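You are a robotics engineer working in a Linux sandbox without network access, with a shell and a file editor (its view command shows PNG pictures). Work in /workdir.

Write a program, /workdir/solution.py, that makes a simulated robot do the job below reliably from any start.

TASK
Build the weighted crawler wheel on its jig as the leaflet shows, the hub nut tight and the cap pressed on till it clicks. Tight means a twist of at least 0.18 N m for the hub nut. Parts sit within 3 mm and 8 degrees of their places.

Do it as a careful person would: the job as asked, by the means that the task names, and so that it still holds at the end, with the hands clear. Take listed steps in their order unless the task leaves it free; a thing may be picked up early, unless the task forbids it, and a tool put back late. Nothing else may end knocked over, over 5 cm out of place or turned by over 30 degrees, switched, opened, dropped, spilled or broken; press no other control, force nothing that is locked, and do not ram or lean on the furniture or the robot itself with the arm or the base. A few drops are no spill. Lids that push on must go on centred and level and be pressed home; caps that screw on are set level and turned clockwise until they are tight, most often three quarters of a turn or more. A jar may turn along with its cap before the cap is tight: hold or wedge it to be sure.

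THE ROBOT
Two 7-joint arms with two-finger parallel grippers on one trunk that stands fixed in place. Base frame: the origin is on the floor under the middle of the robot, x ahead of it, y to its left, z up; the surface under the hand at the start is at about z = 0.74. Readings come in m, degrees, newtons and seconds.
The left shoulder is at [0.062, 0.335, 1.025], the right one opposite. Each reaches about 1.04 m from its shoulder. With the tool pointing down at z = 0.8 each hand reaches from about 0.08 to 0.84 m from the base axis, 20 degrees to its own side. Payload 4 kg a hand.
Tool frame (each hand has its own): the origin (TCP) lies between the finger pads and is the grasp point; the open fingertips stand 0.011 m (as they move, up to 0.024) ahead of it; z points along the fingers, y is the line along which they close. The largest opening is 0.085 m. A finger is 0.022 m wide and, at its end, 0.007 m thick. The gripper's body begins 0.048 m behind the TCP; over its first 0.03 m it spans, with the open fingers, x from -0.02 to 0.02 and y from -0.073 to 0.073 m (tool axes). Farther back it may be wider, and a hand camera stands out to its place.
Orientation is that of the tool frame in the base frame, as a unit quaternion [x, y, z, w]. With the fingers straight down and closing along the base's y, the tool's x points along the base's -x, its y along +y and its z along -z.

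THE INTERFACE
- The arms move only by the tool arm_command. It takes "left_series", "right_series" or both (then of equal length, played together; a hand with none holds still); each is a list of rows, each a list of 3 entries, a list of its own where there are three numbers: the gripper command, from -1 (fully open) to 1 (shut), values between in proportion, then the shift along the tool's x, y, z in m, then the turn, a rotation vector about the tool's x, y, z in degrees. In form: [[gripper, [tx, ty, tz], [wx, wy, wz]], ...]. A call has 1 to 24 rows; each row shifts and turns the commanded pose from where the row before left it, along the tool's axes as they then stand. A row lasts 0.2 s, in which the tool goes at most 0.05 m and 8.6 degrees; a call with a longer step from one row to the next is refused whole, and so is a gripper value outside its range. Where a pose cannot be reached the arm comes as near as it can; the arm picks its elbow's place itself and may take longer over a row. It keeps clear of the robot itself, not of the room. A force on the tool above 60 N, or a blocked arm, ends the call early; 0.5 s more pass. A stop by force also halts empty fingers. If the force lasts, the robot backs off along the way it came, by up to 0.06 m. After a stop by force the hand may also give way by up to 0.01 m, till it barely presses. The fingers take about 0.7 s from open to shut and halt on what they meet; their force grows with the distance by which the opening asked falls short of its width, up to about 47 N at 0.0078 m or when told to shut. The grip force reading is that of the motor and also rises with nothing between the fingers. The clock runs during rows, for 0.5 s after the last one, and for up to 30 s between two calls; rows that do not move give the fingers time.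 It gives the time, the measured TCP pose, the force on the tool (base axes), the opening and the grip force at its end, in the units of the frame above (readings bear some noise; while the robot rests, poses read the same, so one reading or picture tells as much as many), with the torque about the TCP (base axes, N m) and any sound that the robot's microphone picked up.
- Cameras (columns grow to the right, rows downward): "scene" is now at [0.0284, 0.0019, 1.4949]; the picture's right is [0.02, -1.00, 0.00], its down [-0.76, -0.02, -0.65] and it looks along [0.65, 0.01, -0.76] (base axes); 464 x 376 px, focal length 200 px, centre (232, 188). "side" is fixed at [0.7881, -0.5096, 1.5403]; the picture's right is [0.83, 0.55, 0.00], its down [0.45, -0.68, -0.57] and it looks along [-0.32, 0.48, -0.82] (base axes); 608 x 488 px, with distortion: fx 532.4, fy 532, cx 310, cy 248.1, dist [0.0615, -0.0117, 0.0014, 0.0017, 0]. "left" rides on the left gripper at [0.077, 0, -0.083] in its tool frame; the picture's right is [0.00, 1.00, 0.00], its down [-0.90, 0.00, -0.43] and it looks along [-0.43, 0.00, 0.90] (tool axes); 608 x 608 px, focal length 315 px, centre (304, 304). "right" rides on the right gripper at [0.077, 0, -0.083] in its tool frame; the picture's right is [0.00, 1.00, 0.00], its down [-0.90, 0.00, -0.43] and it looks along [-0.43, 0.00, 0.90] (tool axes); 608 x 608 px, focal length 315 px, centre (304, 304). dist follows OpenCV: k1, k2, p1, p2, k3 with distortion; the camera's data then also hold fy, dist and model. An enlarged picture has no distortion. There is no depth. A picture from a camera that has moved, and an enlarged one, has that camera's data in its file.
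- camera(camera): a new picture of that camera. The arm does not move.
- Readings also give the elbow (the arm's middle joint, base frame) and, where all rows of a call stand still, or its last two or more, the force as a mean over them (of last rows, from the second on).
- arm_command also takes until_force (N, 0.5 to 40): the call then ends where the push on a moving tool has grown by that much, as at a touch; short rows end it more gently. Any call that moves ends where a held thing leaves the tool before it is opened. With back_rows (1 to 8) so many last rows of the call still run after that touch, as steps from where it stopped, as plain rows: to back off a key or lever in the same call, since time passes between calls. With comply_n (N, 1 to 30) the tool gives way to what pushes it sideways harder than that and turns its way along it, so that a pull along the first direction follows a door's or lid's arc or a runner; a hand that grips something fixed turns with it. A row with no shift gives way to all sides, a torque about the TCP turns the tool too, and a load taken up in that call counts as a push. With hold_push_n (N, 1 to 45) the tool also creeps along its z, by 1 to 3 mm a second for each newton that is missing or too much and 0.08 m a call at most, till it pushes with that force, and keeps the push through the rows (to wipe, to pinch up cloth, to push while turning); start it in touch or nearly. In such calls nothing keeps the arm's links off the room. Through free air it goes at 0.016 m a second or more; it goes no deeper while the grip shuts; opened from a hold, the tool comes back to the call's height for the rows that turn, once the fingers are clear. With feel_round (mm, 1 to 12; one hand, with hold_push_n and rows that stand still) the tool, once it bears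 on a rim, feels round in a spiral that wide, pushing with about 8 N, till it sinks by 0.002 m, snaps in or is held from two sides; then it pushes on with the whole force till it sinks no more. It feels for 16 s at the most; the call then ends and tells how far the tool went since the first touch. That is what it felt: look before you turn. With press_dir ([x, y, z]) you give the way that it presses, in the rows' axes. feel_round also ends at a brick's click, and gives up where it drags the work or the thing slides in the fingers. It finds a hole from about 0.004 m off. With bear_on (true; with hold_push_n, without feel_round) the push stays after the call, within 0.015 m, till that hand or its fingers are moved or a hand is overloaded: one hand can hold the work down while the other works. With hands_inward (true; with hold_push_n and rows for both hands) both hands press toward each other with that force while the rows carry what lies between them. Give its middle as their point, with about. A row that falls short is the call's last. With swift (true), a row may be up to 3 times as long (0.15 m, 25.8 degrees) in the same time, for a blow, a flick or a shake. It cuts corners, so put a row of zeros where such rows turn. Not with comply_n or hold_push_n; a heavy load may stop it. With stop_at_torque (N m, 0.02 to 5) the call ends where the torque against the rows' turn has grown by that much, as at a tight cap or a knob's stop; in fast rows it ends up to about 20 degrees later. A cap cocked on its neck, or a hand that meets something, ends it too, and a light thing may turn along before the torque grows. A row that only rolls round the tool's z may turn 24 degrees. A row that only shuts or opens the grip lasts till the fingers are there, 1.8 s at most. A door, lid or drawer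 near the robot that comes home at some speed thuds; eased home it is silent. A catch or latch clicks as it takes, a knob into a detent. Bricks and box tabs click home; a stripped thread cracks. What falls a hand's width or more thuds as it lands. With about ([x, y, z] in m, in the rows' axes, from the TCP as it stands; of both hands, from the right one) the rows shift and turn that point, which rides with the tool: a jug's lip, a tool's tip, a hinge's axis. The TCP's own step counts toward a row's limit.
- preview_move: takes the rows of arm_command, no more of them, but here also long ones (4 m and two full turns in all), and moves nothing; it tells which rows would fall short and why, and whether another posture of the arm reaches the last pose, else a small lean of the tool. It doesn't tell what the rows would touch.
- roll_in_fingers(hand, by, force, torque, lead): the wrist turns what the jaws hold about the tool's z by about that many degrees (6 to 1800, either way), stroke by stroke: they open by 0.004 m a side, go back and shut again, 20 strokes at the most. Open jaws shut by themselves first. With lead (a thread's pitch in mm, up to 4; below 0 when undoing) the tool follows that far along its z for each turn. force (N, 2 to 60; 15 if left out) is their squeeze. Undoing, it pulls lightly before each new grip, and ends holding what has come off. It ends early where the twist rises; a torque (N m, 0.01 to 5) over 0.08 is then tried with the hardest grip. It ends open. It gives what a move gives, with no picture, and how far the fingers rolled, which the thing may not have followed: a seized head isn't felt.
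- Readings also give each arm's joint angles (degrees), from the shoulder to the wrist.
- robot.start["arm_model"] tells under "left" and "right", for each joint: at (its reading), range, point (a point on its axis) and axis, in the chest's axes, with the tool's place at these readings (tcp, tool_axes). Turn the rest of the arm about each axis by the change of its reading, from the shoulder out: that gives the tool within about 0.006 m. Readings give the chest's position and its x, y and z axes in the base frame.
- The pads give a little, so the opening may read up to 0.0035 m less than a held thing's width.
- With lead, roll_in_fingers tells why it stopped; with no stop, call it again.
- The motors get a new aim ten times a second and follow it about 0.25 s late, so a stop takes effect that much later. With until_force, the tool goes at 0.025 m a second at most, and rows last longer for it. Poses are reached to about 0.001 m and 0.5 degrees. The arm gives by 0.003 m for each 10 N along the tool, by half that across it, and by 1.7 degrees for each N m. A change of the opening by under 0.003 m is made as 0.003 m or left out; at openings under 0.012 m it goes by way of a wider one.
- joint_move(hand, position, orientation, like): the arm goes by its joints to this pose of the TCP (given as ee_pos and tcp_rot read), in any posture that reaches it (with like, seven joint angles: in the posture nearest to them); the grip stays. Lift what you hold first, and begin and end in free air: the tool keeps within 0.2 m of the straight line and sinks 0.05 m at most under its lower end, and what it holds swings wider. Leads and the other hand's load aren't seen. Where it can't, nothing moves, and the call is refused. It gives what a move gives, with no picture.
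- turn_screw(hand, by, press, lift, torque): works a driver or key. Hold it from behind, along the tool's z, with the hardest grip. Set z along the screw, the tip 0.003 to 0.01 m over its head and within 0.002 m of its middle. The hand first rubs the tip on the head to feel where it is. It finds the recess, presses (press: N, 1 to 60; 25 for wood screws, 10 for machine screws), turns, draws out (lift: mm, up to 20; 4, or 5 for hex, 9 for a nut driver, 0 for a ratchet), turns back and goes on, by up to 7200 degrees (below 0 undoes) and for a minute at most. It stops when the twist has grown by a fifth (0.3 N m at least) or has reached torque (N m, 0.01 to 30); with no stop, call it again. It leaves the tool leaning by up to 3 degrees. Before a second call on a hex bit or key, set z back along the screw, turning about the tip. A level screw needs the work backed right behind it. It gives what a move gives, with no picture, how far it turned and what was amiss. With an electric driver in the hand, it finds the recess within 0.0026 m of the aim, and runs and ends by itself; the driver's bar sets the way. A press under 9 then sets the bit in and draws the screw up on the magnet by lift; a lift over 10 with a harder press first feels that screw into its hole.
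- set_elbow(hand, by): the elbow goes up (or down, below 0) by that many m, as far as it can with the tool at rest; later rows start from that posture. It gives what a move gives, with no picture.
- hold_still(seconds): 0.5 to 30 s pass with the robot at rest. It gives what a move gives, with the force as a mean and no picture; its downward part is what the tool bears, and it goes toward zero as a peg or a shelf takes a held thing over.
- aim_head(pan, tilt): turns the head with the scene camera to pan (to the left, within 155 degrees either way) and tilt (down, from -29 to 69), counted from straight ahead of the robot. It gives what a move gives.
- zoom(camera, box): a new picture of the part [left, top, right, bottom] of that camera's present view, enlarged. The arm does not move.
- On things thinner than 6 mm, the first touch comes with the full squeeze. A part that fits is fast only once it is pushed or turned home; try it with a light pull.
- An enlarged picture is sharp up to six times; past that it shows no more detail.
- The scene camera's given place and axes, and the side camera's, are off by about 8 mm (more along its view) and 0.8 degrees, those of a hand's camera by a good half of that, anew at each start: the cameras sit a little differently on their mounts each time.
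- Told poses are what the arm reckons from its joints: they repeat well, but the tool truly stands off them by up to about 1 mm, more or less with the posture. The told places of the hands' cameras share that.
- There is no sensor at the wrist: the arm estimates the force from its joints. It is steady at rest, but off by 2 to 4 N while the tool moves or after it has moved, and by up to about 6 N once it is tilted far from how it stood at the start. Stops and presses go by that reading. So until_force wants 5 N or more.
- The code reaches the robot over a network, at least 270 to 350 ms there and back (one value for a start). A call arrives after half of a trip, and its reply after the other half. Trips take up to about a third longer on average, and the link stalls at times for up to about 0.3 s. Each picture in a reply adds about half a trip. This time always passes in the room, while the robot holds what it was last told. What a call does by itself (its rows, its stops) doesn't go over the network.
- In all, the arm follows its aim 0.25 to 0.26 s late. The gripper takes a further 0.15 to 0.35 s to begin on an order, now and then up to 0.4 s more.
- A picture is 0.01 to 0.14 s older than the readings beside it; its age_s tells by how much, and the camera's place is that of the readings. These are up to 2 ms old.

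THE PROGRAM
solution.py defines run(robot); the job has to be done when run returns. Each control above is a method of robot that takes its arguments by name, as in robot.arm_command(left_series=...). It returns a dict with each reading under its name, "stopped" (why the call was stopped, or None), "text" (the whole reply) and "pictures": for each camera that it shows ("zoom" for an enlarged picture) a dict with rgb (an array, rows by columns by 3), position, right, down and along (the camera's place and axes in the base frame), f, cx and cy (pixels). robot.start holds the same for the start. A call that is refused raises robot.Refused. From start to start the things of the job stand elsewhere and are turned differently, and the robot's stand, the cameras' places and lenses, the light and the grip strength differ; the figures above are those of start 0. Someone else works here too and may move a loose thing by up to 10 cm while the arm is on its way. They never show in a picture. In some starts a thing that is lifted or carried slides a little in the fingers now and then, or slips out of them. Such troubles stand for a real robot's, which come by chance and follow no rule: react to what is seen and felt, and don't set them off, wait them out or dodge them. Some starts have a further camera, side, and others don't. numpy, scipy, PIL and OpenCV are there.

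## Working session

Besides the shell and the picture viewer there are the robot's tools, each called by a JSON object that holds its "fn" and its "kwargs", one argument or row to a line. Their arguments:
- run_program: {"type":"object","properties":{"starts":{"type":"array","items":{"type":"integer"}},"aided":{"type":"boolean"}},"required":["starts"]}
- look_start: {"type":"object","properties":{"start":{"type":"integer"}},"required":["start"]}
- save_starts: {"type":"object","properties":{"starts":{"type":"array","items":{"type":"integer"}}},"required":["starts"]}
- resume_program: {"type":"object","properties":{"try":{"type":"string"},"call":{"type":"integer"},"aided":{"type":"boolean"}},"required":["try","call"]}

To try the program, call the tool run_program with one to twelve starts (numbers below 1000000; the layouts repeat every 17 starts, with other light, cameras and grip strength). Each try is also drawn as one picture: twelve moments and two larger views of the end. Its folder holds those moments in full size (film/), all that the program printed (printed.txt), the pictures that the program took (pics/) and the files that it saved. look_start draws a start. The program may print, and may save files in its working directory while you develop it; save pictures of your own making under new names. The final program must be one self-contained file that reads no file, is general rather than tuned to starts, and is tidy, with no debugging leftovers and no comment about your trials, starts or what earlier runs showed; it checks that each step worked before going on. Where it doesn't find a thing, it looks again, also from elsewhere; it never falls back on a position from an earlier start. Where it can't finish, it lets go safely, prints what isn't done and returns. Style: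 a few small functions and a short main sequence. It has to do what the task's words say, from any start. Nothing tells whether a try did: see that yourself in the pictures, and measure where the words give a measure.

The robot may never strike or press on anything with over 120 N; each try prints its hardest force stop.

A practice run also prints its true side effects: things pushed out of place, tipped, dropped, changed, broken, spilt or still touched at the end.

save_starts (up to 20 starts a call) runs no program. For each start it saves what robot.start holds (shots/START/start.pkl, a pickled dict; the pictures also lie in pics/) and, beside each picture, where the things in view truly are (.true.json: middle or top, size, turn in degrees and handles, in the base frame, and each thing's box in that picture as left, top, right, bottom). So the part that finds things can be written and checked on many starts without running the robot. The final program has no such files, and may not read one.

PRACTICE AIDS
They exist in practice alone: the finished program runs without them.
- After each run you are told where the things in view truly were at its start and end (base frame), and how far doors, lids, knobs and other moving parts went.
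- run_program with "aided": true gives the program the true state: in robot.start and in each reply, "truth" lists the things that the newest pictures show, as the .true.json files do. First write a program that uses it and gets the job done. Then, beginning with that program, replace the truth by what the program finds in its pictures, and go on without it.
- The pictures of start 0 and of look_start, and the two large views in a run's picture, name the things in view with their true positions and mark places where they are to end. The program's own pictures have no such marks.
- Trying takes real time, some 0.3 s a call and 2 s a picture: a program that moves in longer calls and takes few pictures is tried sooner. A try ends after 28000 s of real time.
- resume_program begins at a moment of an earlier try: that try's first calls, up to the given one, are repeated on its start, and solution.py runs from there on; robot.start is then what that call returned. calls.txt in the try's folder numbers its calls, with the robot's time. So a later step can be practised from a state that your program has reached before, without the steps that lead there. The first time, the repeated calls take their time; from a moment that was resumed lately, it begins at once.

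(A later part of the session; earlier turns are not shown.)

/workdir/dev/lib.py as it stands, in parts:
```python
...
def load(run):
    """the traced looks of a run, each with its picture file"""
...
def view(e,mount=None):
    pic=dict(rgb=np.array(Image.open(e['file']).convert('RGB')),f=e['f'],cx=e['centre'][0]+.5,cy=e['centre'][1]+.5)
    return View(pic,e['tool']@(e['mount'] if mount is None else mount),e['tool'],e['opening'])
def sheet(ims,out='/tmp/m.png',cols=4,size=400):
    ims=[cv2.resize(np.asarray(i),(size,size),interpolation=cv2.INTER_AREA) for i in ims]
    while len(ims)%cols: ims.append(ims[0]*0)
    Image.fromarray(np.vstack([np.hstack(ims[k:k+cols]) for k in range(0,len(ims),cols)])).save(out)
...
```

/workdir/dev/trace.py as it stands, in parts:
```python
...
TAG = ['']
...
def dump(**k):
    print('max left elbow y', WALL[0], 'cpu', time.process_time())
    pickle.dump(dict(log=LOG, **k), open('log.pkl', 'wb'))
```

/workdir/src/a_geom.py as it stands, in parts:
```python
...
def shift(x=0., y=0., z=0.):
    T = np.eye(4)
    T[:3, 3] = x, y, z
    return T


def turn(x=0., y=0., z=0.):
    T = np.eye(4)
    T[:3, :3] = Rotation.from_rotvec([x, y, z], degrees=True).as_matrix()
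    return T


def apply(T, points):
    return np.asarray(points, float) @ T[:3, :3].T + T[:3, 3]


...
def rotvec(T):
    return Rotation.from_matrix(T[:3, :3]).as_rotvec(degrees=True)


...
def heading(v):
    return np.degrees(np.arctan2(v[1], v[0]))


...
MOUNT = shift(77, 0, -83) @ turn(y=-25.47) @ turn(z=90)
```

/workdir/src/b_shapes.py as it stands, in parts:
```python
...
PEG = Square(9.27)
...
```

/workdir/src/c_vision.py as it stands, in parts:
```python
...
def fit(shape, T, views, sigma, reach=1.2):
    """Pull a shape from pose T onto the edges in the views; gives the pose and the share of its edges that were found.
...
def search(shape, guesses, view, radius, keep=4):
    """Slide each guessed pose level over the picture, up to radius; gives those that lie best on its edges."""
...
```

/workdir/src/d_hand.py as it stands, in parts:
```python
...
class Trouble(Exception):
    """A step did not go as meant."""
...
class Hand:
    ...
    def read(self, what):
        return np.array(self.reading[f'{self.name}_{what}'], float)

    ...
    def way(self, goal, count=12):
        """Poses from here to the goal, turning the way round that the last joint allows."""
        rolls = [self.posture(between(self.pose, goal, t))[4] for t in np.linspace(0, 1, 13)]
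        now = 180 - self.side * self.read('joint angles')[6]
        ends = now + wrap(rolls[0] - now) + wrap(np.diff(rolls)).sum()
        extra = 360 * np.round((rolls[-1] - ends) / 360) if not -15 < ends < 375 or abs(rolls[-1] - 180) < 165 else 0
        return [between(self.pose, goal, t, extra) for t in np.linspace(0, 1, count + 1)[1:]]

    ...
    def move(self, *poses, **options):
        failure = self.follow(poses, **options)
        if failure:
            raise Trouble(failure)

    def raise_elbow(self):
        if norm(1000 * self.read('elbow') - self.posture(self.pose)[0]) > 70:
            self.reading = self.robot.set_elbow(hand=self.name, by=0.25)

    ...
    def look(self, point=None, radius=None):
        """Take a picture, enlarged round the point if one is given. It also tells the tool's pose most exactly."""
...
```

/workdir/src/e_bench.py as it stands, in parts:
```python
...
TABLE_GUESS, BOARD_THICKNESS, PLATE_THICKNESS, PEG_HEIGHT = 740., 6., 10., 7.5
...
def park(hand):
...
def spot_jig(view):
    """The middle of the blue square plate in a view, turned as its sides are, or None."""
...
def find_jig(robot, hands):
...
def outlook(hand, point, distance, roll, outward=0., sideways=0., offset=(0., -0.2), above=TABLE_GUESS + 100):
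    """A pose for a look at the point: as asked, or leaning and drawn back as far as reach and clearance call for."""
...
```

```bash
cd /workdir; cat src/e_bench.py dev/trace.py dev/collect.py dev/lib.py dev/mk.sh
```

```text
# ---------------------------------------------------------------- the jig, and the cameras' true places

TABLE_GUESS, BOARD_THICKNESS, PLATE_THICKNESS, PEG_HEIGHT = 740., 6., 10., 7.5


def facing(hand, point, roll, outward=0., sideways=0.):
    """A tool orientation near straight down. roll turns the camera from the shoulder's side toward the other arm."""
    bearing = heading(point - hand.shoulder)
    return turn(z=bearing) @ turn(sideways, -outward) @ turn(z=hand.side * roll) @ DOWN


def hand_balls(opening):
    """Balls (x, y, z, radius) that fill the gripper, its camera and the wrist."""
    y, z = opening / 2, tip_ahead(opening)
    finger = np.array([(7, y + 4, z - 4, 4), (-7, y + 4, z - 4, 4), (0, y + 5, z - 5, 5), (5, y + 7, z - 15, 7), (-5, y + 7, z - 15, 7),
                       (0, y + 10, z - 30, 12), (0, y + 20, z - 50, 19), (0, 42 + y / 4, -72, 21)])
    body = [(0, 0, -90, 39), (0, 0, -135, 46), (0, 0, -190, 50), (0, 0, -250, 50), (0, 0, -310, 55), (80, 0, -100, 30), (60, 0, -165, 35)]
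    return np.vstack([finger, finger * [1, -1, 1, 1], body])


def lowest(T, opening=FULLY_OPEN):
    balls = hand_balls(opening)
    return (apply(T, balls[:, :3])[:, 2] - balls[:, 3]).min()


def park(hand):
    spot = np.array([330., 290. * hand.side, 1030.])
    goal = placed(facing(hand, spot, 60), spot)
    if norm((goal - hand.pose)[:3, 3]) > 20:
        hand.move(shift(z=max(0, 900 - hand.pose[2, 3])) @ hand.pose)
        hand.move(*hand.way(goal), step=48, rest=0)
        hand.raise_elbow()


def spot_jig(view):
    """The middle of the blue square plate in a view, turned as its sides are, or None."""
    r, g, b = np.moveaxis(cv2.GaussianBlur(view.rgb.astype('f4'), (0, 0), 1) + 4, 2, 0)
    contours, _ = cv2.findContours((b > 1.25 * r).astype('u1'), cv2.RETR_EXTERNAL, cv2.CHAIN_APPROX_NONE)
    level = TABLE_GUESS + BOARD_THICKNESS + PLATE_THICKNESS - 3
    for contour in contours:
        outline = view.on_level(contour[:, 0], level)[:, :2].astype('f4')
        centre, sides, angle = cv2.minAreaRect(outline)
        if 80 < min(sides) and max(sides) < 112 and cv2.contourArea(outline) > 0.85 * sides[0] * sides[1]:
            T = shift(*centre, level) @ turn(z=wrap(angle, 90))
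            around = view.sample(view.rgb, view.project(apply(T, circle(75, -7)[:, :3]))[None])[0].astype(float)
            if np.mean(around[:, 0] > 1.2 * around[:, 2]) > 0.5:
                return T
    return None


def find_jig(robot, hands):
    for pan in 0, 20, -20:
        robot.aim_head(pan=pan, tilt=50)
        picture = robot.zoom(camera='scene', box=[116, 94, 348, 282])['pictures']['zoom']
        found = spot_jig(View(picture, camera_pose(picture)))
        if found is not None:
            return found
    for hand, y in itertools.product(hands, (100, -50)):
        spot = np.array([480., y * hand.side, 1020.])
        hand.move(*hand.way(placed(facing(hand, spot, 50), spot)))
        found = spot_jig(hand.look())
        park(hand)
        if found is not None:
            return found
    raise Trouble('the jig was not found')


def outlook(hand, point, distance, roll, outward=0., sideways=0., offset=(0., -0.2), above=TABLE_GUESS + 100):
    """A pose for a look at the point: as asked, or leaning and drawn back as far as reach and clearance call for."""
    options = []
    for more, back, spin in itertools.product(range(0, 50, 6), range(0, 120, 15), (0, 15, 30)):
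        T = hand.aimed(facing(hand, point, roll + spin, outward + more, sideways), point, distance + back, offset)
        options.append((20 * hand.strain(T) + more / 6 + back / 15 + spin / 10 + max(0, above - lowest(T)), T))
    return min(options, key=lambda option: option[0])[1]


def solve_mount(sights, peg):
    """The camera's mount and the peg's pose that explain where the peg's corners were seen."""
    def unpack(x):
        return MOUNT @ shift(*x[:3]) @ turn(*x[3:6]), peg @ shift(*x[6:9]) @ turn(z=x[9])

    def misses(x):
        mount, top = unpack(x)
        seen = [apply(inv(tool @ mount) @ top, PEG.corners) for tool, _ in sights]
        errors = np.array([p[:, :2] - rays * p[:, 2:] for p, (_, rays) in zip(seen, sights)])
        shifts = errors.mean(1, keepdims=True)
        return np.r_[shifts.ravel() / 0.15, (errors - shifts).ravel() / 0.025, x[:6] / [5, 5, 5, 0.6, 0.6, 0.6]]

    result = least_squares(misses, np.zeros(10), loss='soft_l1', f_scale=2)
    return *unpack(result.x), 0.15 * np.sqrt(np.mean(result.fun[:2 * len(sights)] ** 2))


def calibrate(hand, plate):
    """Look at the jig's peg from several sides: gives the top of the peg and corrects the camera's mount."""
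    hand.move(*hand.way(outlook(hand, plate[:3, 3], 230, 50)))
    hand.raise_elbow()
    closer = spot_jig(hand.look())
    peg, sights = (plate if closer is None else closer) @ shift(z=PEG_HEIGHT + 3), []
    for distance, roll, outward, sideways, offset in [
            (190, 50, 0, 0, (0, -0.2)), (170, 50, 28, 0, (0.45, -0.3)), (170, 70, 0, 22, (-0.45, -0.3)), (170, 130, 0, -22, (0, -0.6)),
            (250, 175, 0, 0, (0.4, -0.1)), (170, 215, 0, 0, (-0.1, 0)), (170, 180, 25, 0, (0, -0.2)), (170, 100, 0, 0, (0, -0.1))]:
        hand.move(*hand.way(outlook(hand, peg[:3, 3], distance, roll, outward, sideways * hand.side, offset)), rest=2)
        view = hand.look(peg[:3, 3], 26)
        guesses = search(PEG, [peg @ shift(z=z) for z in (-8, 0, 8)], view, 18)
        pose, share = max((fit(PEG, T, [view], [9, 9, 9, 1, 1, 3], 0.6) for T in guesses), key=lambda f: f[1])
        if share > 0.6:
            corners = apply(inv(view.camera) @ pose, PEG.corners)
            sights.append((view.tool, corners[:, :2] / corners[:, 2:]))
            hand.mount, peg, scatter = solve_mount(sights, peg)
    if len(sights) < 5 or scatter > 0.6:
        raise Trouble(f'the {hand.name} camera did not make out the peg')
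    return peg


# ---- DEV tracing
import pickle, time
np.set_printoptions(precision=2, suppress=True, linewidth=200)
LOG = []
TAG = ['']
_look = Hand.look
def _traced_look(self, point=None, radius=None):
    v = _look(self, point, radius)
    LOG.append(dict(tag=TAG[0], hand=self.name, tool=v.tool, mount=self.mount, opening=v.opening, f=v.f, centre=v.centre, point=point, radius=radius,
                    t=self.reading['t'], sum=int(v.rgb.astype('i8').sum()), joints=self.read('joint angles'), elbow=self.read('elbow')))
    v.index = len(LOG) - 1
    return v
Hand.look = _traced_look
WALL = [0]
_play = Hand.play
def _traced_play(self, rows, **o):
    s = _play(self, rows, **o)
    r = self.reading
    WALL[0] = max(WALL[0], r['left_elbow'][1])
    extra = [l for l in r['text'].split('\n') if ':' not in l or any(w in l for w in ('sound', 'heard', 'click', 'felt', 'thud'))]
    if s or extra or o: print('     [%s t=%.0f]' % (self.name, r['t']), o, s or '', extra or '', 'F', self.read('wrist_force'), 'p', self.read('ee_pos') * 1000)
    return s
Hand.play = _traced_play
def dump(**k):
    print('max left elbow y', WALL[0], 'cpu', time.process_time())
    pickle.dump(dict(log=LOG, **k), open('log.pkl', 'wb'))
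def run(robot):
    hands=[Hand(robot,'left'),Hand(robot,'right')]
    info={}
    try:
        for h in hands: park(h); print(h.name,h.read('joint angles'),h.read('elbow'))
        plate=find_jig(robot,hands); print('plate',plate[:3,3],heading(plate[:,0]))
        global solve_mount
        sm=solve_mount
        def sm2(s,p):
            r=sm(s,p); info.setdefault('sights',{})[h.name]=list(s)
            if len(s)>=7: print('  n',len(s),(inv(MOUNT)@r[0])[:3,3],rotvec(inv(MOUNT)@r[0]),'peg',r[1][:3,3],round(heading(r[1][:,0]),2),'scatter',round(r[2],3))
            return r
        solve_mount=sm2
        for h in hands:
            TAG[0]='cal'; peg=calibrate(h,plate); info[h.name]=(h.mount,peg)
            TAG[0]='survey'
            for y in ((0,190) if h.side>0 else (-190,)):
                P=apply(peg,[0,y,-17.5])
                h.move(*h.way(outlook(h,P,340,50,offset=(0,-0.45)))); h.look(P,200)
            truth={}
            for t in TRUTH(robot): 
                X=np.array(t['centre'])*1000
                if (X[1]>peg[1,3]-20)!=(h.side>0): continue
                TAG[0]=t['name']
                for roll,out in ((50,15),(110,5)):
                    h.move(*h.way(outlook(h,X,180,roll,out))); h.look(X,15+max(t['size'])*600)
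                h.raise_elbow()
            park(h)
    except Trouble as e: print('TROUBLE',e)
    dump(**info)
def TRUTH(robot):
    return [t for t in robot.start['truth'] if any(w in t['name'] for w in('hub ','rim','brass','lock ring','crawler')) and 'size' in t]
import pickle,glob,json,os,sys
from PIL import Image
for _f in sorted(glob.glob('/workdir/src/*.py')): exec(compile(open(_f).read(),_f,'exec'))
np.set_printoptions(precision=2,suppress=True,linewidth=200)
def load(run):
    """the traced looks of a run, each with its picture file"""
    d=pickle.load(open(f'/workdir/runs/{run}/log.pkl','rb'))
    cache=f'/workdir/runs/{run}/sums.pkl'
    if os.path.exists(cache): sums=pickle.load(open(cache,'rb'))
    else:
        sums={int(np.array(Image.open(f).convert('RGB')).astype('i8').sum()):f for f in sorted(glob.glob(f'/workdir/runs/{run}/pics/*.png'))}
        pickle.dump(sums,open(cache,'wb'))
    for i,e in enumerate(d['log']): e['file']=sums.get(e['sum']); e['i']=i
    return d
def view(e,mount=None):
    pic=dict(rgb=np.array(Image.open(e['file']).convert('RGB')),f=e['f'],cx=e['centre'][0]+.5,cy=e['centre'][1]+.5)
    return View(pic,e['tool']@(e['mount'] if mount is None else mount),e['tool'],e['opening'])
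def sheet(ims,out='/tmp/m.png',cols=4,size=400):
    ims=[cv2.resize(np.asarray(i),(size,size),interpolation=cv2.INTER_AREA) for i in ims]
    while len(ims)%cols: ims.append(ims[0]*0)
    Image.fromarray(np.vstack([np.hstack(ims[k:k+cols]) for k in range(0,len(ims),cols)])).save(out)
def draw(v,shape,T,im=None,colour=(0,255,0),text=None):
    im=v.rgb.copy() if im is None else im
    if T is not None:
        for p in v.outline(shape,T)[1]: cv2.circle(im,tuple(int(a) for a in np.round(p*16)),22,colour,-1,cv2.LINE_AA,4)
    if text: cv2.putText(im,text,(8,36),0,1.1,(255,255,0),2)
    return im
#!/bin/bash
cd /workdir; cat src/*.py dev/trace.py "$@" > solution.py; python3 -m py_compile solution.py
```

```bash
cd /workdir; ls runs/006_start0 runs/006_start0/pics | head -80; cat runs/006_start0/printed.txt | head -60; ls shots/0 shots/0/pics; python3 -c "
import json
for t in json.load(open('shots/0/pics/000_scene.true.json')) if True else []: print(t)
" | head -40
```

```text
runs/006_start0:
calls.txt
film
film.png
log.pkl
pics
printed.txt
solution.py
sums.pkl

runs/006_start0/pics:
000_left.json
000_left.png
000_right.json
000_right.png
000_scene.json
000_scene.png
000_side.json
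000_side.png
009_zoom.json
009_zoom.png
012_left.json
012_left.png
014_zoom.json
014_zoom.png
017_zoom.json
017_zoom.png
019_zoom.json
019_zoom.png
022_zoom.json
022_zoom.png
024_zoom.json
024_zoom.png
027_zoom.json
027_zoom.png
029_zoom.json
029_zoom.png
032_zoom.json
032_zoom.png
034_zoom.json
034_zoom.png
037_zoom.json
037_zoom.png
039_zoom.json
039_zoom.png
042_zoom.json
042_zoom.png
044_zoom.json
044_zoom.png
047_zoom.json
047_zoom.png
049_zoom.json
049_zoom.png
052_zoom.json
052_zoom.png
054_zoom.json
054_zoom.png
057_zoom.json
057_zoom.png
064_right.json
064_right.png
066_zoom.json
066_zoom.png
072_zoom.json
072_zoom.png
078_zoom.json
078_zoom.png
080_zoom.json
080_zoom.png
083_zoom.json
083_zoom.png
085_zoom.json
085_zoom.png
088_zoom.json
088_zoom.png
090_zoom.json
090_zoom.png
093_zoom.json
093_zoom.png
095_zoom.json
left [ -0.9  -3.3  -8.4 112.9  -0.6  70.  121.8] [0.03 0.33 1.45]
right [-104.4    4.1 -113.3  111.3    4.    70.4  118.6] [ 0.04 -0.35  1.45]
plate [622.73 -34.44 753.  ] -0.03585052490234375
  n 7 [ 0.3   2.75 -7.36] [-0.21  0.12  0.34] peg [615.13 -43.87 763.33] -0.04 scatter 0.074
  n 8 [ 0.34  2.77 -7.39] [-0.21  0.11  0.33] peg [615.13 -43.9  763.29] -0.03 scatter 0.095
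  n 7 [-2.23  3.2  -1.09] [0.24 0.28 0.25] peg [615.52 -45.08 763.88] -0.13 scatter 0.11
  n 8 [-2.1   3.22 -1.17] [0.23 0.26 0.23] peg [615.48 -45.09 763.91] -0.12 scatter 0.122
max left elbow y 0.335 cpu 5.890664256
shots/0:
pics
start.pkl

shots/0/pics:
000_left.json
000_left.png
000_left.true.json
000_right.json
000_right.png
000_right.true.json
000_scene.json
000_scene.png
000_scene.true.json
000_side.json
000_side.png
000_side.true.json
time_s
things
```

View /workdir/start0/pics/000_side.png

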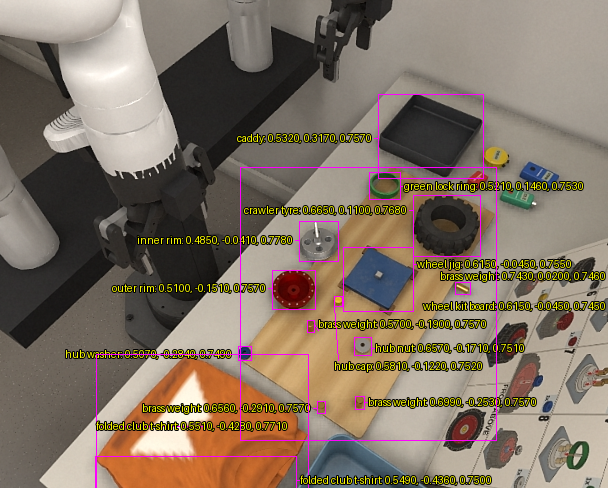

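```bash
cd /workdir; cat runs/006_start14/printed.txt; cat runs/006_start5/printed.txt; python3 -c "
import json
d=json.load(open('shots/0/pics/000_scene.true.json'))
for t in d['things']: print(t)
"; cat runs/006_start0/calls.txt | head -40
```

```text
left [ 13.   -3.4   4.5 113.    0.3  70.4 120.4] [0.04 0.34 1.45]
right [  5.3  -3.1  -2.9 112.9   0.   70.3 121. ] [ 0.04 -0.34  1.45]
plate [602.39 144.8  753.  ] -0.0746612548828125
  n 7 [0.   0.84 4.58] [0.08 0.32 0.47] peg [614.71 155.68 763.91] 0.03 scatter 0.254
  n 8 [0.1  0.9  4.56] [0.09 0.3  0.46] peg [614.73 155.65 763.91] 0.04 scatter 0.246
TROUBLE the right camera did not make out the peg
max left elbow y 0.3542 cpu 4.823082393
left [ 27.4  -3.8  18.1 113.3   1.1  70.3 119.6] [0.04 0.35 1.45]
right [-13.3  -2.8 -19.9 112.2  -1.2  70.4 122.9] [ 0.04 -0.33  1.44]
plate [615.23 152.52 753.  ] -0.01983642578125
  n 7 [ 0.62 -5.21  8.53] [ 0.33 -0.07  0.3 ] peg [615.63 155.38 763.7 ] -0.0 scatter 0.192
  n 8 [ 0.55 -5.08  8.48] [ 0.36 -0.05  0.32] peg [615.61 155.38 763.74] -0.01 scatter 0.173
  n 7 [-4.09  2.25  0.8 ] [-0.11  0.12  0.15] peg [615.93 154.39 763.23] -0.11 scatter 0.195
  n 8 [-4.08  2.34  0.97] [-0.07  0.12  0.17] peg [615.97 154.38 763.24] -0.13 scatter 0.209
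max left elbow y 0.347 cpu 5.831034793
{'name': 'inner rim', 'centre': [0.485, -0.041, 0.778], 'size': [0.072, 0.072, 0.067], 'yaw': 40.0, 'tilt': 7, 'foot_top_z': [0.738, 0.817], 'box': [233, 211, 250, 226]}
{'name': 'brass weight', 'centre': [0.57, -0.19, 0.757], 'size': [0.012, 0.012, 0.022], 'yaw': 12.0, 'tilt': 0, 'foot_top_z': [0.746, 0.768]}
{'name': 'brass weight', 'centre': [0.743, 0.02, 0.746], 'size': [0.012, 0.012, 0.022], 'yaw': 90.0, 'tilt': 90, 'foot_top_z': [0.737, 0.754]}
{'name': 'brass weight', 'centre': [0.656, -0.291, 0.757], 'size': [0.012, 0.012, 0.022], 'yaw': 112.0, 'tilt': 0, 'foot_top_z': [0.746, 0.768]}
{'name': 'brass weight', 'centre': [0.699, -0.253, 0.757], 'size': [0.012, 0.012, 0.022], 'yaw': -102.0, 'tilt': 0, 'foot_top_z': [0.746, 0.768]}
{'name': 'green lock ring', 'centre': [0.521, 0.146, 0.753], 'size': [0.059, 0.059, 0.014], 'yaw': -52.0, 'tilt': 0, 'foot_top_z': [0.746, 0.76], 'box': [193, 204, 206, 217]}
{'name': 'crawler tyre', 'centre': [0.665, 0.11, 0.768], 'size': [0.108, 0.108, 0.044], 'yaw': -90.0, 'tilt': 0, 'foot_top_z': [0.746, 0.79], 'box': [198, 174, 222, 196]}
{'name': 'outer rim', 'centre': [0.51, -0.151, 0.757], 'size': [0.072, 0.072, 0.022], 'yaw': -180.0, 'tilt': 0, 'foot_top_z': [0.746, 0.768], 'box': [259, 205, 275, 220]}
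{'name': 'hub washer', 'centre': [0.507, -0.284, 0.749], 'size': [0.02, 0.019, 0.007], 'yaw': -23.0, 'tilt': 0, 'foot_top_z': [0.746, 0.753]}
{'name': 'hub nut', 'centre': [0.657, -0.171, 0.751], 'size': [0.026, 0.026, 0.011], 'yaw': 147.0, 'tilt': 0, 'foot_top_z': [0.746, 0.757]}
{'name': 'hub cap', 'centre': [0.581, -0.122, 0.752], 'size': [0.014, 0.014, 0.012], 'yaw': -97.0, 'tilt': 0, 'foot_top_z': [0.746, 0.758]}
{'name': 'folded club t-shirt', 'centre': [0.551, -0.428, 0.771], 'size': [0.215, 0.244, 0.021], 'yaw': -89.0, 'tilt': 0, 'foot_top_z': [0.761, 0.781], 'box': [301, 185, 360, 229]}
{'name': 'folded club t-shirt', 'centre': [0.549, -0.436, 0.75], 'size': [0.215, 0.244, 0.021], 'yaw': -91.0, 'tilt': 0, 'foot_top_z': [0.738, 0.762], 'box': [302, 195, 359, 233]}
{'name': 'wheel jig', 'centre': [0.615, -0.045, 0.755], 'size': [0.09, 0.09, 0.018], 'yaw': -90.0, 'tilt': 0, 'foot_top_z': [0.746, 0.763], 'box': [233, 187, 252, 203]}
{'name': 'wheel kit board', 'centre': [0.615, -0.045, 0.745], 'size': [0.5, 0.224, 0.01], 'yaw': -90.0, 'tilt': 0, 'foot_top_z': [0.74, 0.75], 'box': [186, 178, 299, 217]}
{'name': 'caddy', 'centre': [0.532, 0.317, 0.757], 'size': [0.16, 0.16, 0.035], 'yaw': -90.0, 'tilt': 0, 'foot_top_z': [0.74, 0.775], 'box': [138, 191, 183, 225]}
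1 1.1 s arm_command
2 4.3 s arm_command
3 5.5 s arm_command
4 8.7 s arm_command
5 10.9 s set_elbow
6 12.2 s aim_head
7 12.5 s zoom
8 16.2 s arm_command
9 16.5 s camera
10 20.4 s arm_command
11 20.7 s zoom
12 24.6 s arm_command
13 24.9 s zoom
14 28.8 s arm_command
15 29.1 s zoom
16 33.0 s arm_command
17 33.3 s zoom
18 37.2 s arm_command
19 37.5 s zoom
20 41.5 s arm_command
21 41.8 s zoom
22 45.7 s arm_command
23 46.0 s zoom
24 49.9 s arm_command
25 50.2 s zoom
26 53.9 s arm_command
27 54.2 s zoom
28 57.9 s arm_command
29 58.1 s zoom
30 61.8 s arm_command
31 62.1 s zoom
32 65.7 s arm_command
33 66.0 s zoom
34 69.7 s arm_command
35 70.0 s zoom
36 73.6 s arm_command
37 73.9 s zoom
38 77.6 s arm_command
39 77.9 s zoom
40 81.5 s arm_command
```

```bash
cd /workdir; cat > /tmp/t1.py <<'E'
exec(open('/workdir/dev/lib.py').read())
ims=[]
for run in ['006_start14']:
    d=load(run)
    for e in d['log']:
        if e['tag']=='cal' and e['point'] is not None:
            ims.append(view(e).rgb)
sheet(ims,'/tmp/m.png',cols=6,size=200)
print(len(ims))
E
python3 /tmp/t1.py
```

```text
16
```

```bash
cd /workdir; cat > /tmp/t1.py <<'E'
exec(open('/workdir/dev/lib.py').read())
ims=[]
for run in ['006_start0','006_start5']:
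    d=load(run)
    for e in d['log']:
        if e['tag']=='survey':
            ims.append(view(e).rgb)
sheet(ims,'/tmp/m.png',cols=3,size=608)
print(len(ims))
E
python3 /tmp/t1.py
```

```text
6
```

View /tmp/m.png

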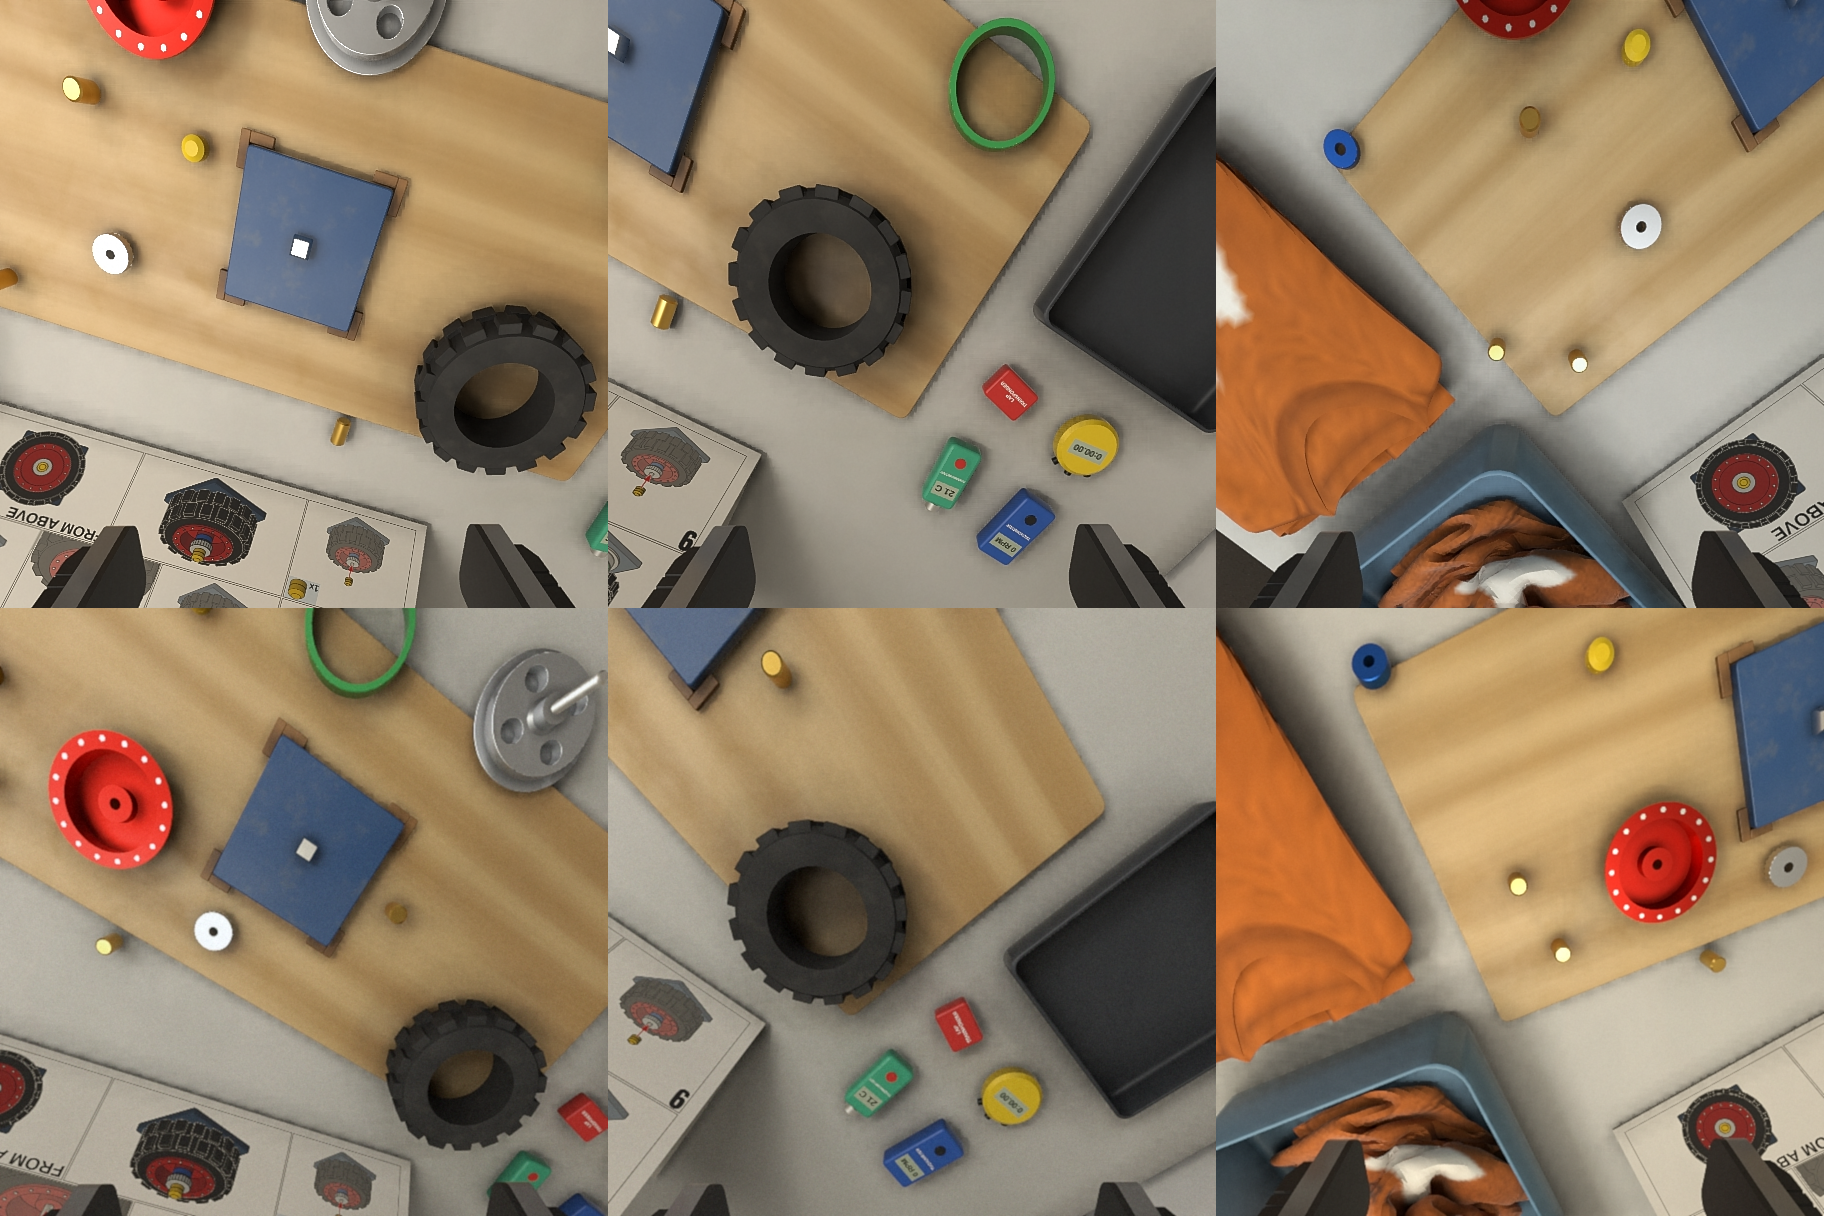

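```bash
cd /workdir; python3 - <<'E'
s=open('src/e_bench.py').read()
i=s.index('def solve_mount')
s=s[:i]+'''def solve_mount(sights, peg):
    """The camera's mount and the peg's pose that explain where its corners were seen, and how well they do so."""
    def unpack(x):
        return MOUNT @ shift(*x[:3]) @ turn(*x[3:6]), peg @ shift(*x[6:9]) @ turn(z=x[9])

    def misses(x):
        mount, top = unpack(x)
        seen = [apply(inv(tool @ mount) @ top, PEG.corners) for tool, _ in sights]
        errors = np.array([p[:, :2] - rays * p[:, 2:] for p, (_, rays) in zip(seen, sights)])
        shifts = errors.mean(1, keepdims=True)
        data = np.r_[shifts.ravel() / 0.15, (errors - shifts).ravel() / 0.04]
        return np.r_[data / (1 + (data / 2) ** 2) ** 0.35, x / [4, 4, 4, 0.4, 0.4, 0.4, 15, 15, 3, 3]]

    result = least_squares(misses, np.zeros(10))
    return *unpack(result.x), 0.15 * np.median(abs(result.fun[:2 * len(sights)]))


def calibrate(hand, plate):
    """Look at the jig's peg from several sides: gives the top of the peg and corrects the camera's mount."""
    hand.move(*hand.way(outlook(hand, plate[:3, 3], 230, 50)))
    hand.raise_elbow()
    closer = spot_jig(hand.look())
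    rough = peg = (plate if closer is None else closer) @ shift(z=PEG_HEIGHT + 3)
    sights = []
    for distance, roll, outward, sideways, offset in [
            (190, 50, 0, 0, (0, -0.2)), (170, 100, 0, 0, (0, -0.1)), (170, 130, 0, -22, (0, -0.6)), (250, 175, 0, 0, (0.4, -0.1)),
            (170, 215, 0, 0, (-0.1, 0)), (170, 180, 25, 0, (0, -0.2)), (170, 70, 0, 22, (-0.45, -0.3)), (170, 50, 22, 0, (0.35, -0.4))]:
        hand.move(*hand.way(outlook(hand, peg[:3, 3], distance, roll, outward, sideways * hand.side, offset)), rest=2)
        view = hand.look(peg[:3, 3], 30)
        guesses = search(PEG, [peg @ shift(z=z) for z in (-8, 0, 8)], view, 22)
        pose, share = max((fit(PEG, T, [view], [9, 9, 9, 1, 1, 3], 0.6) for T in guesses), key=lambda f: f[1])
        if share > 0.6:
            corners = apply(inv(view.camera) @ pose, PEG.corners)
            sights.append((view.tool, corners[:, :2] / corners[:, 2:]))
            hand.mount, peg, scatter = solve_mount(sights, rough)
    if len(sights) < 5 or scatter > 0.4:
        raise Trouble(f'the {hand.name} camera did not make out the peg')
    return peg
'''
open('src/e_bench.py','w').write(s)
E
cat > dev/collect.py <<'E'
def run(robot):
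    hands=[Hand(robot,'left'),Hand(robot,'right')]
    info={}
    try:
        for h in hands: park(h)
        plate=find_jig(robot,hands); print('plate',plate[:3,3],heading(plate[:,0]))
        global solve_mount
        sm=solve_mount
        def sm2(s,p):
            r=sm(s,p); info.setdefault('sights',{})[h.name]=list(s)
            if len(s)>=8 or len(s)==4: print('  n',len(s),(inv(MOUNT)@r[0])[:3,3],rotvec(inv(MOUNT)@r[0]),'peg',r[1][:3,3],round(heading(r[1][:,0]),2),'scatter',round(r[2],3))
            return r
        solve_mount=sm2
        for h in hands:
            TAG[0]='cal'; peg=calibrate(h,plate); info[h.name]=(h.mount,peg)
            TAG[0]='survey'
            for x,y in ((75,65),(75,195),(-75,195),(-75,65)):
                P=apply(peg,[x,y*h.side,-17.5])
                h.move(*h.way(outlook(h,P,280,50,offset=(0,-0.3)))); h.look(P,120)
            park(h)
    except Trouble as e: print('TROUBLE',e)
    dump(**info)
E
dev/mk.sh dev/collect.py && echo ok
```

```text
ok
```

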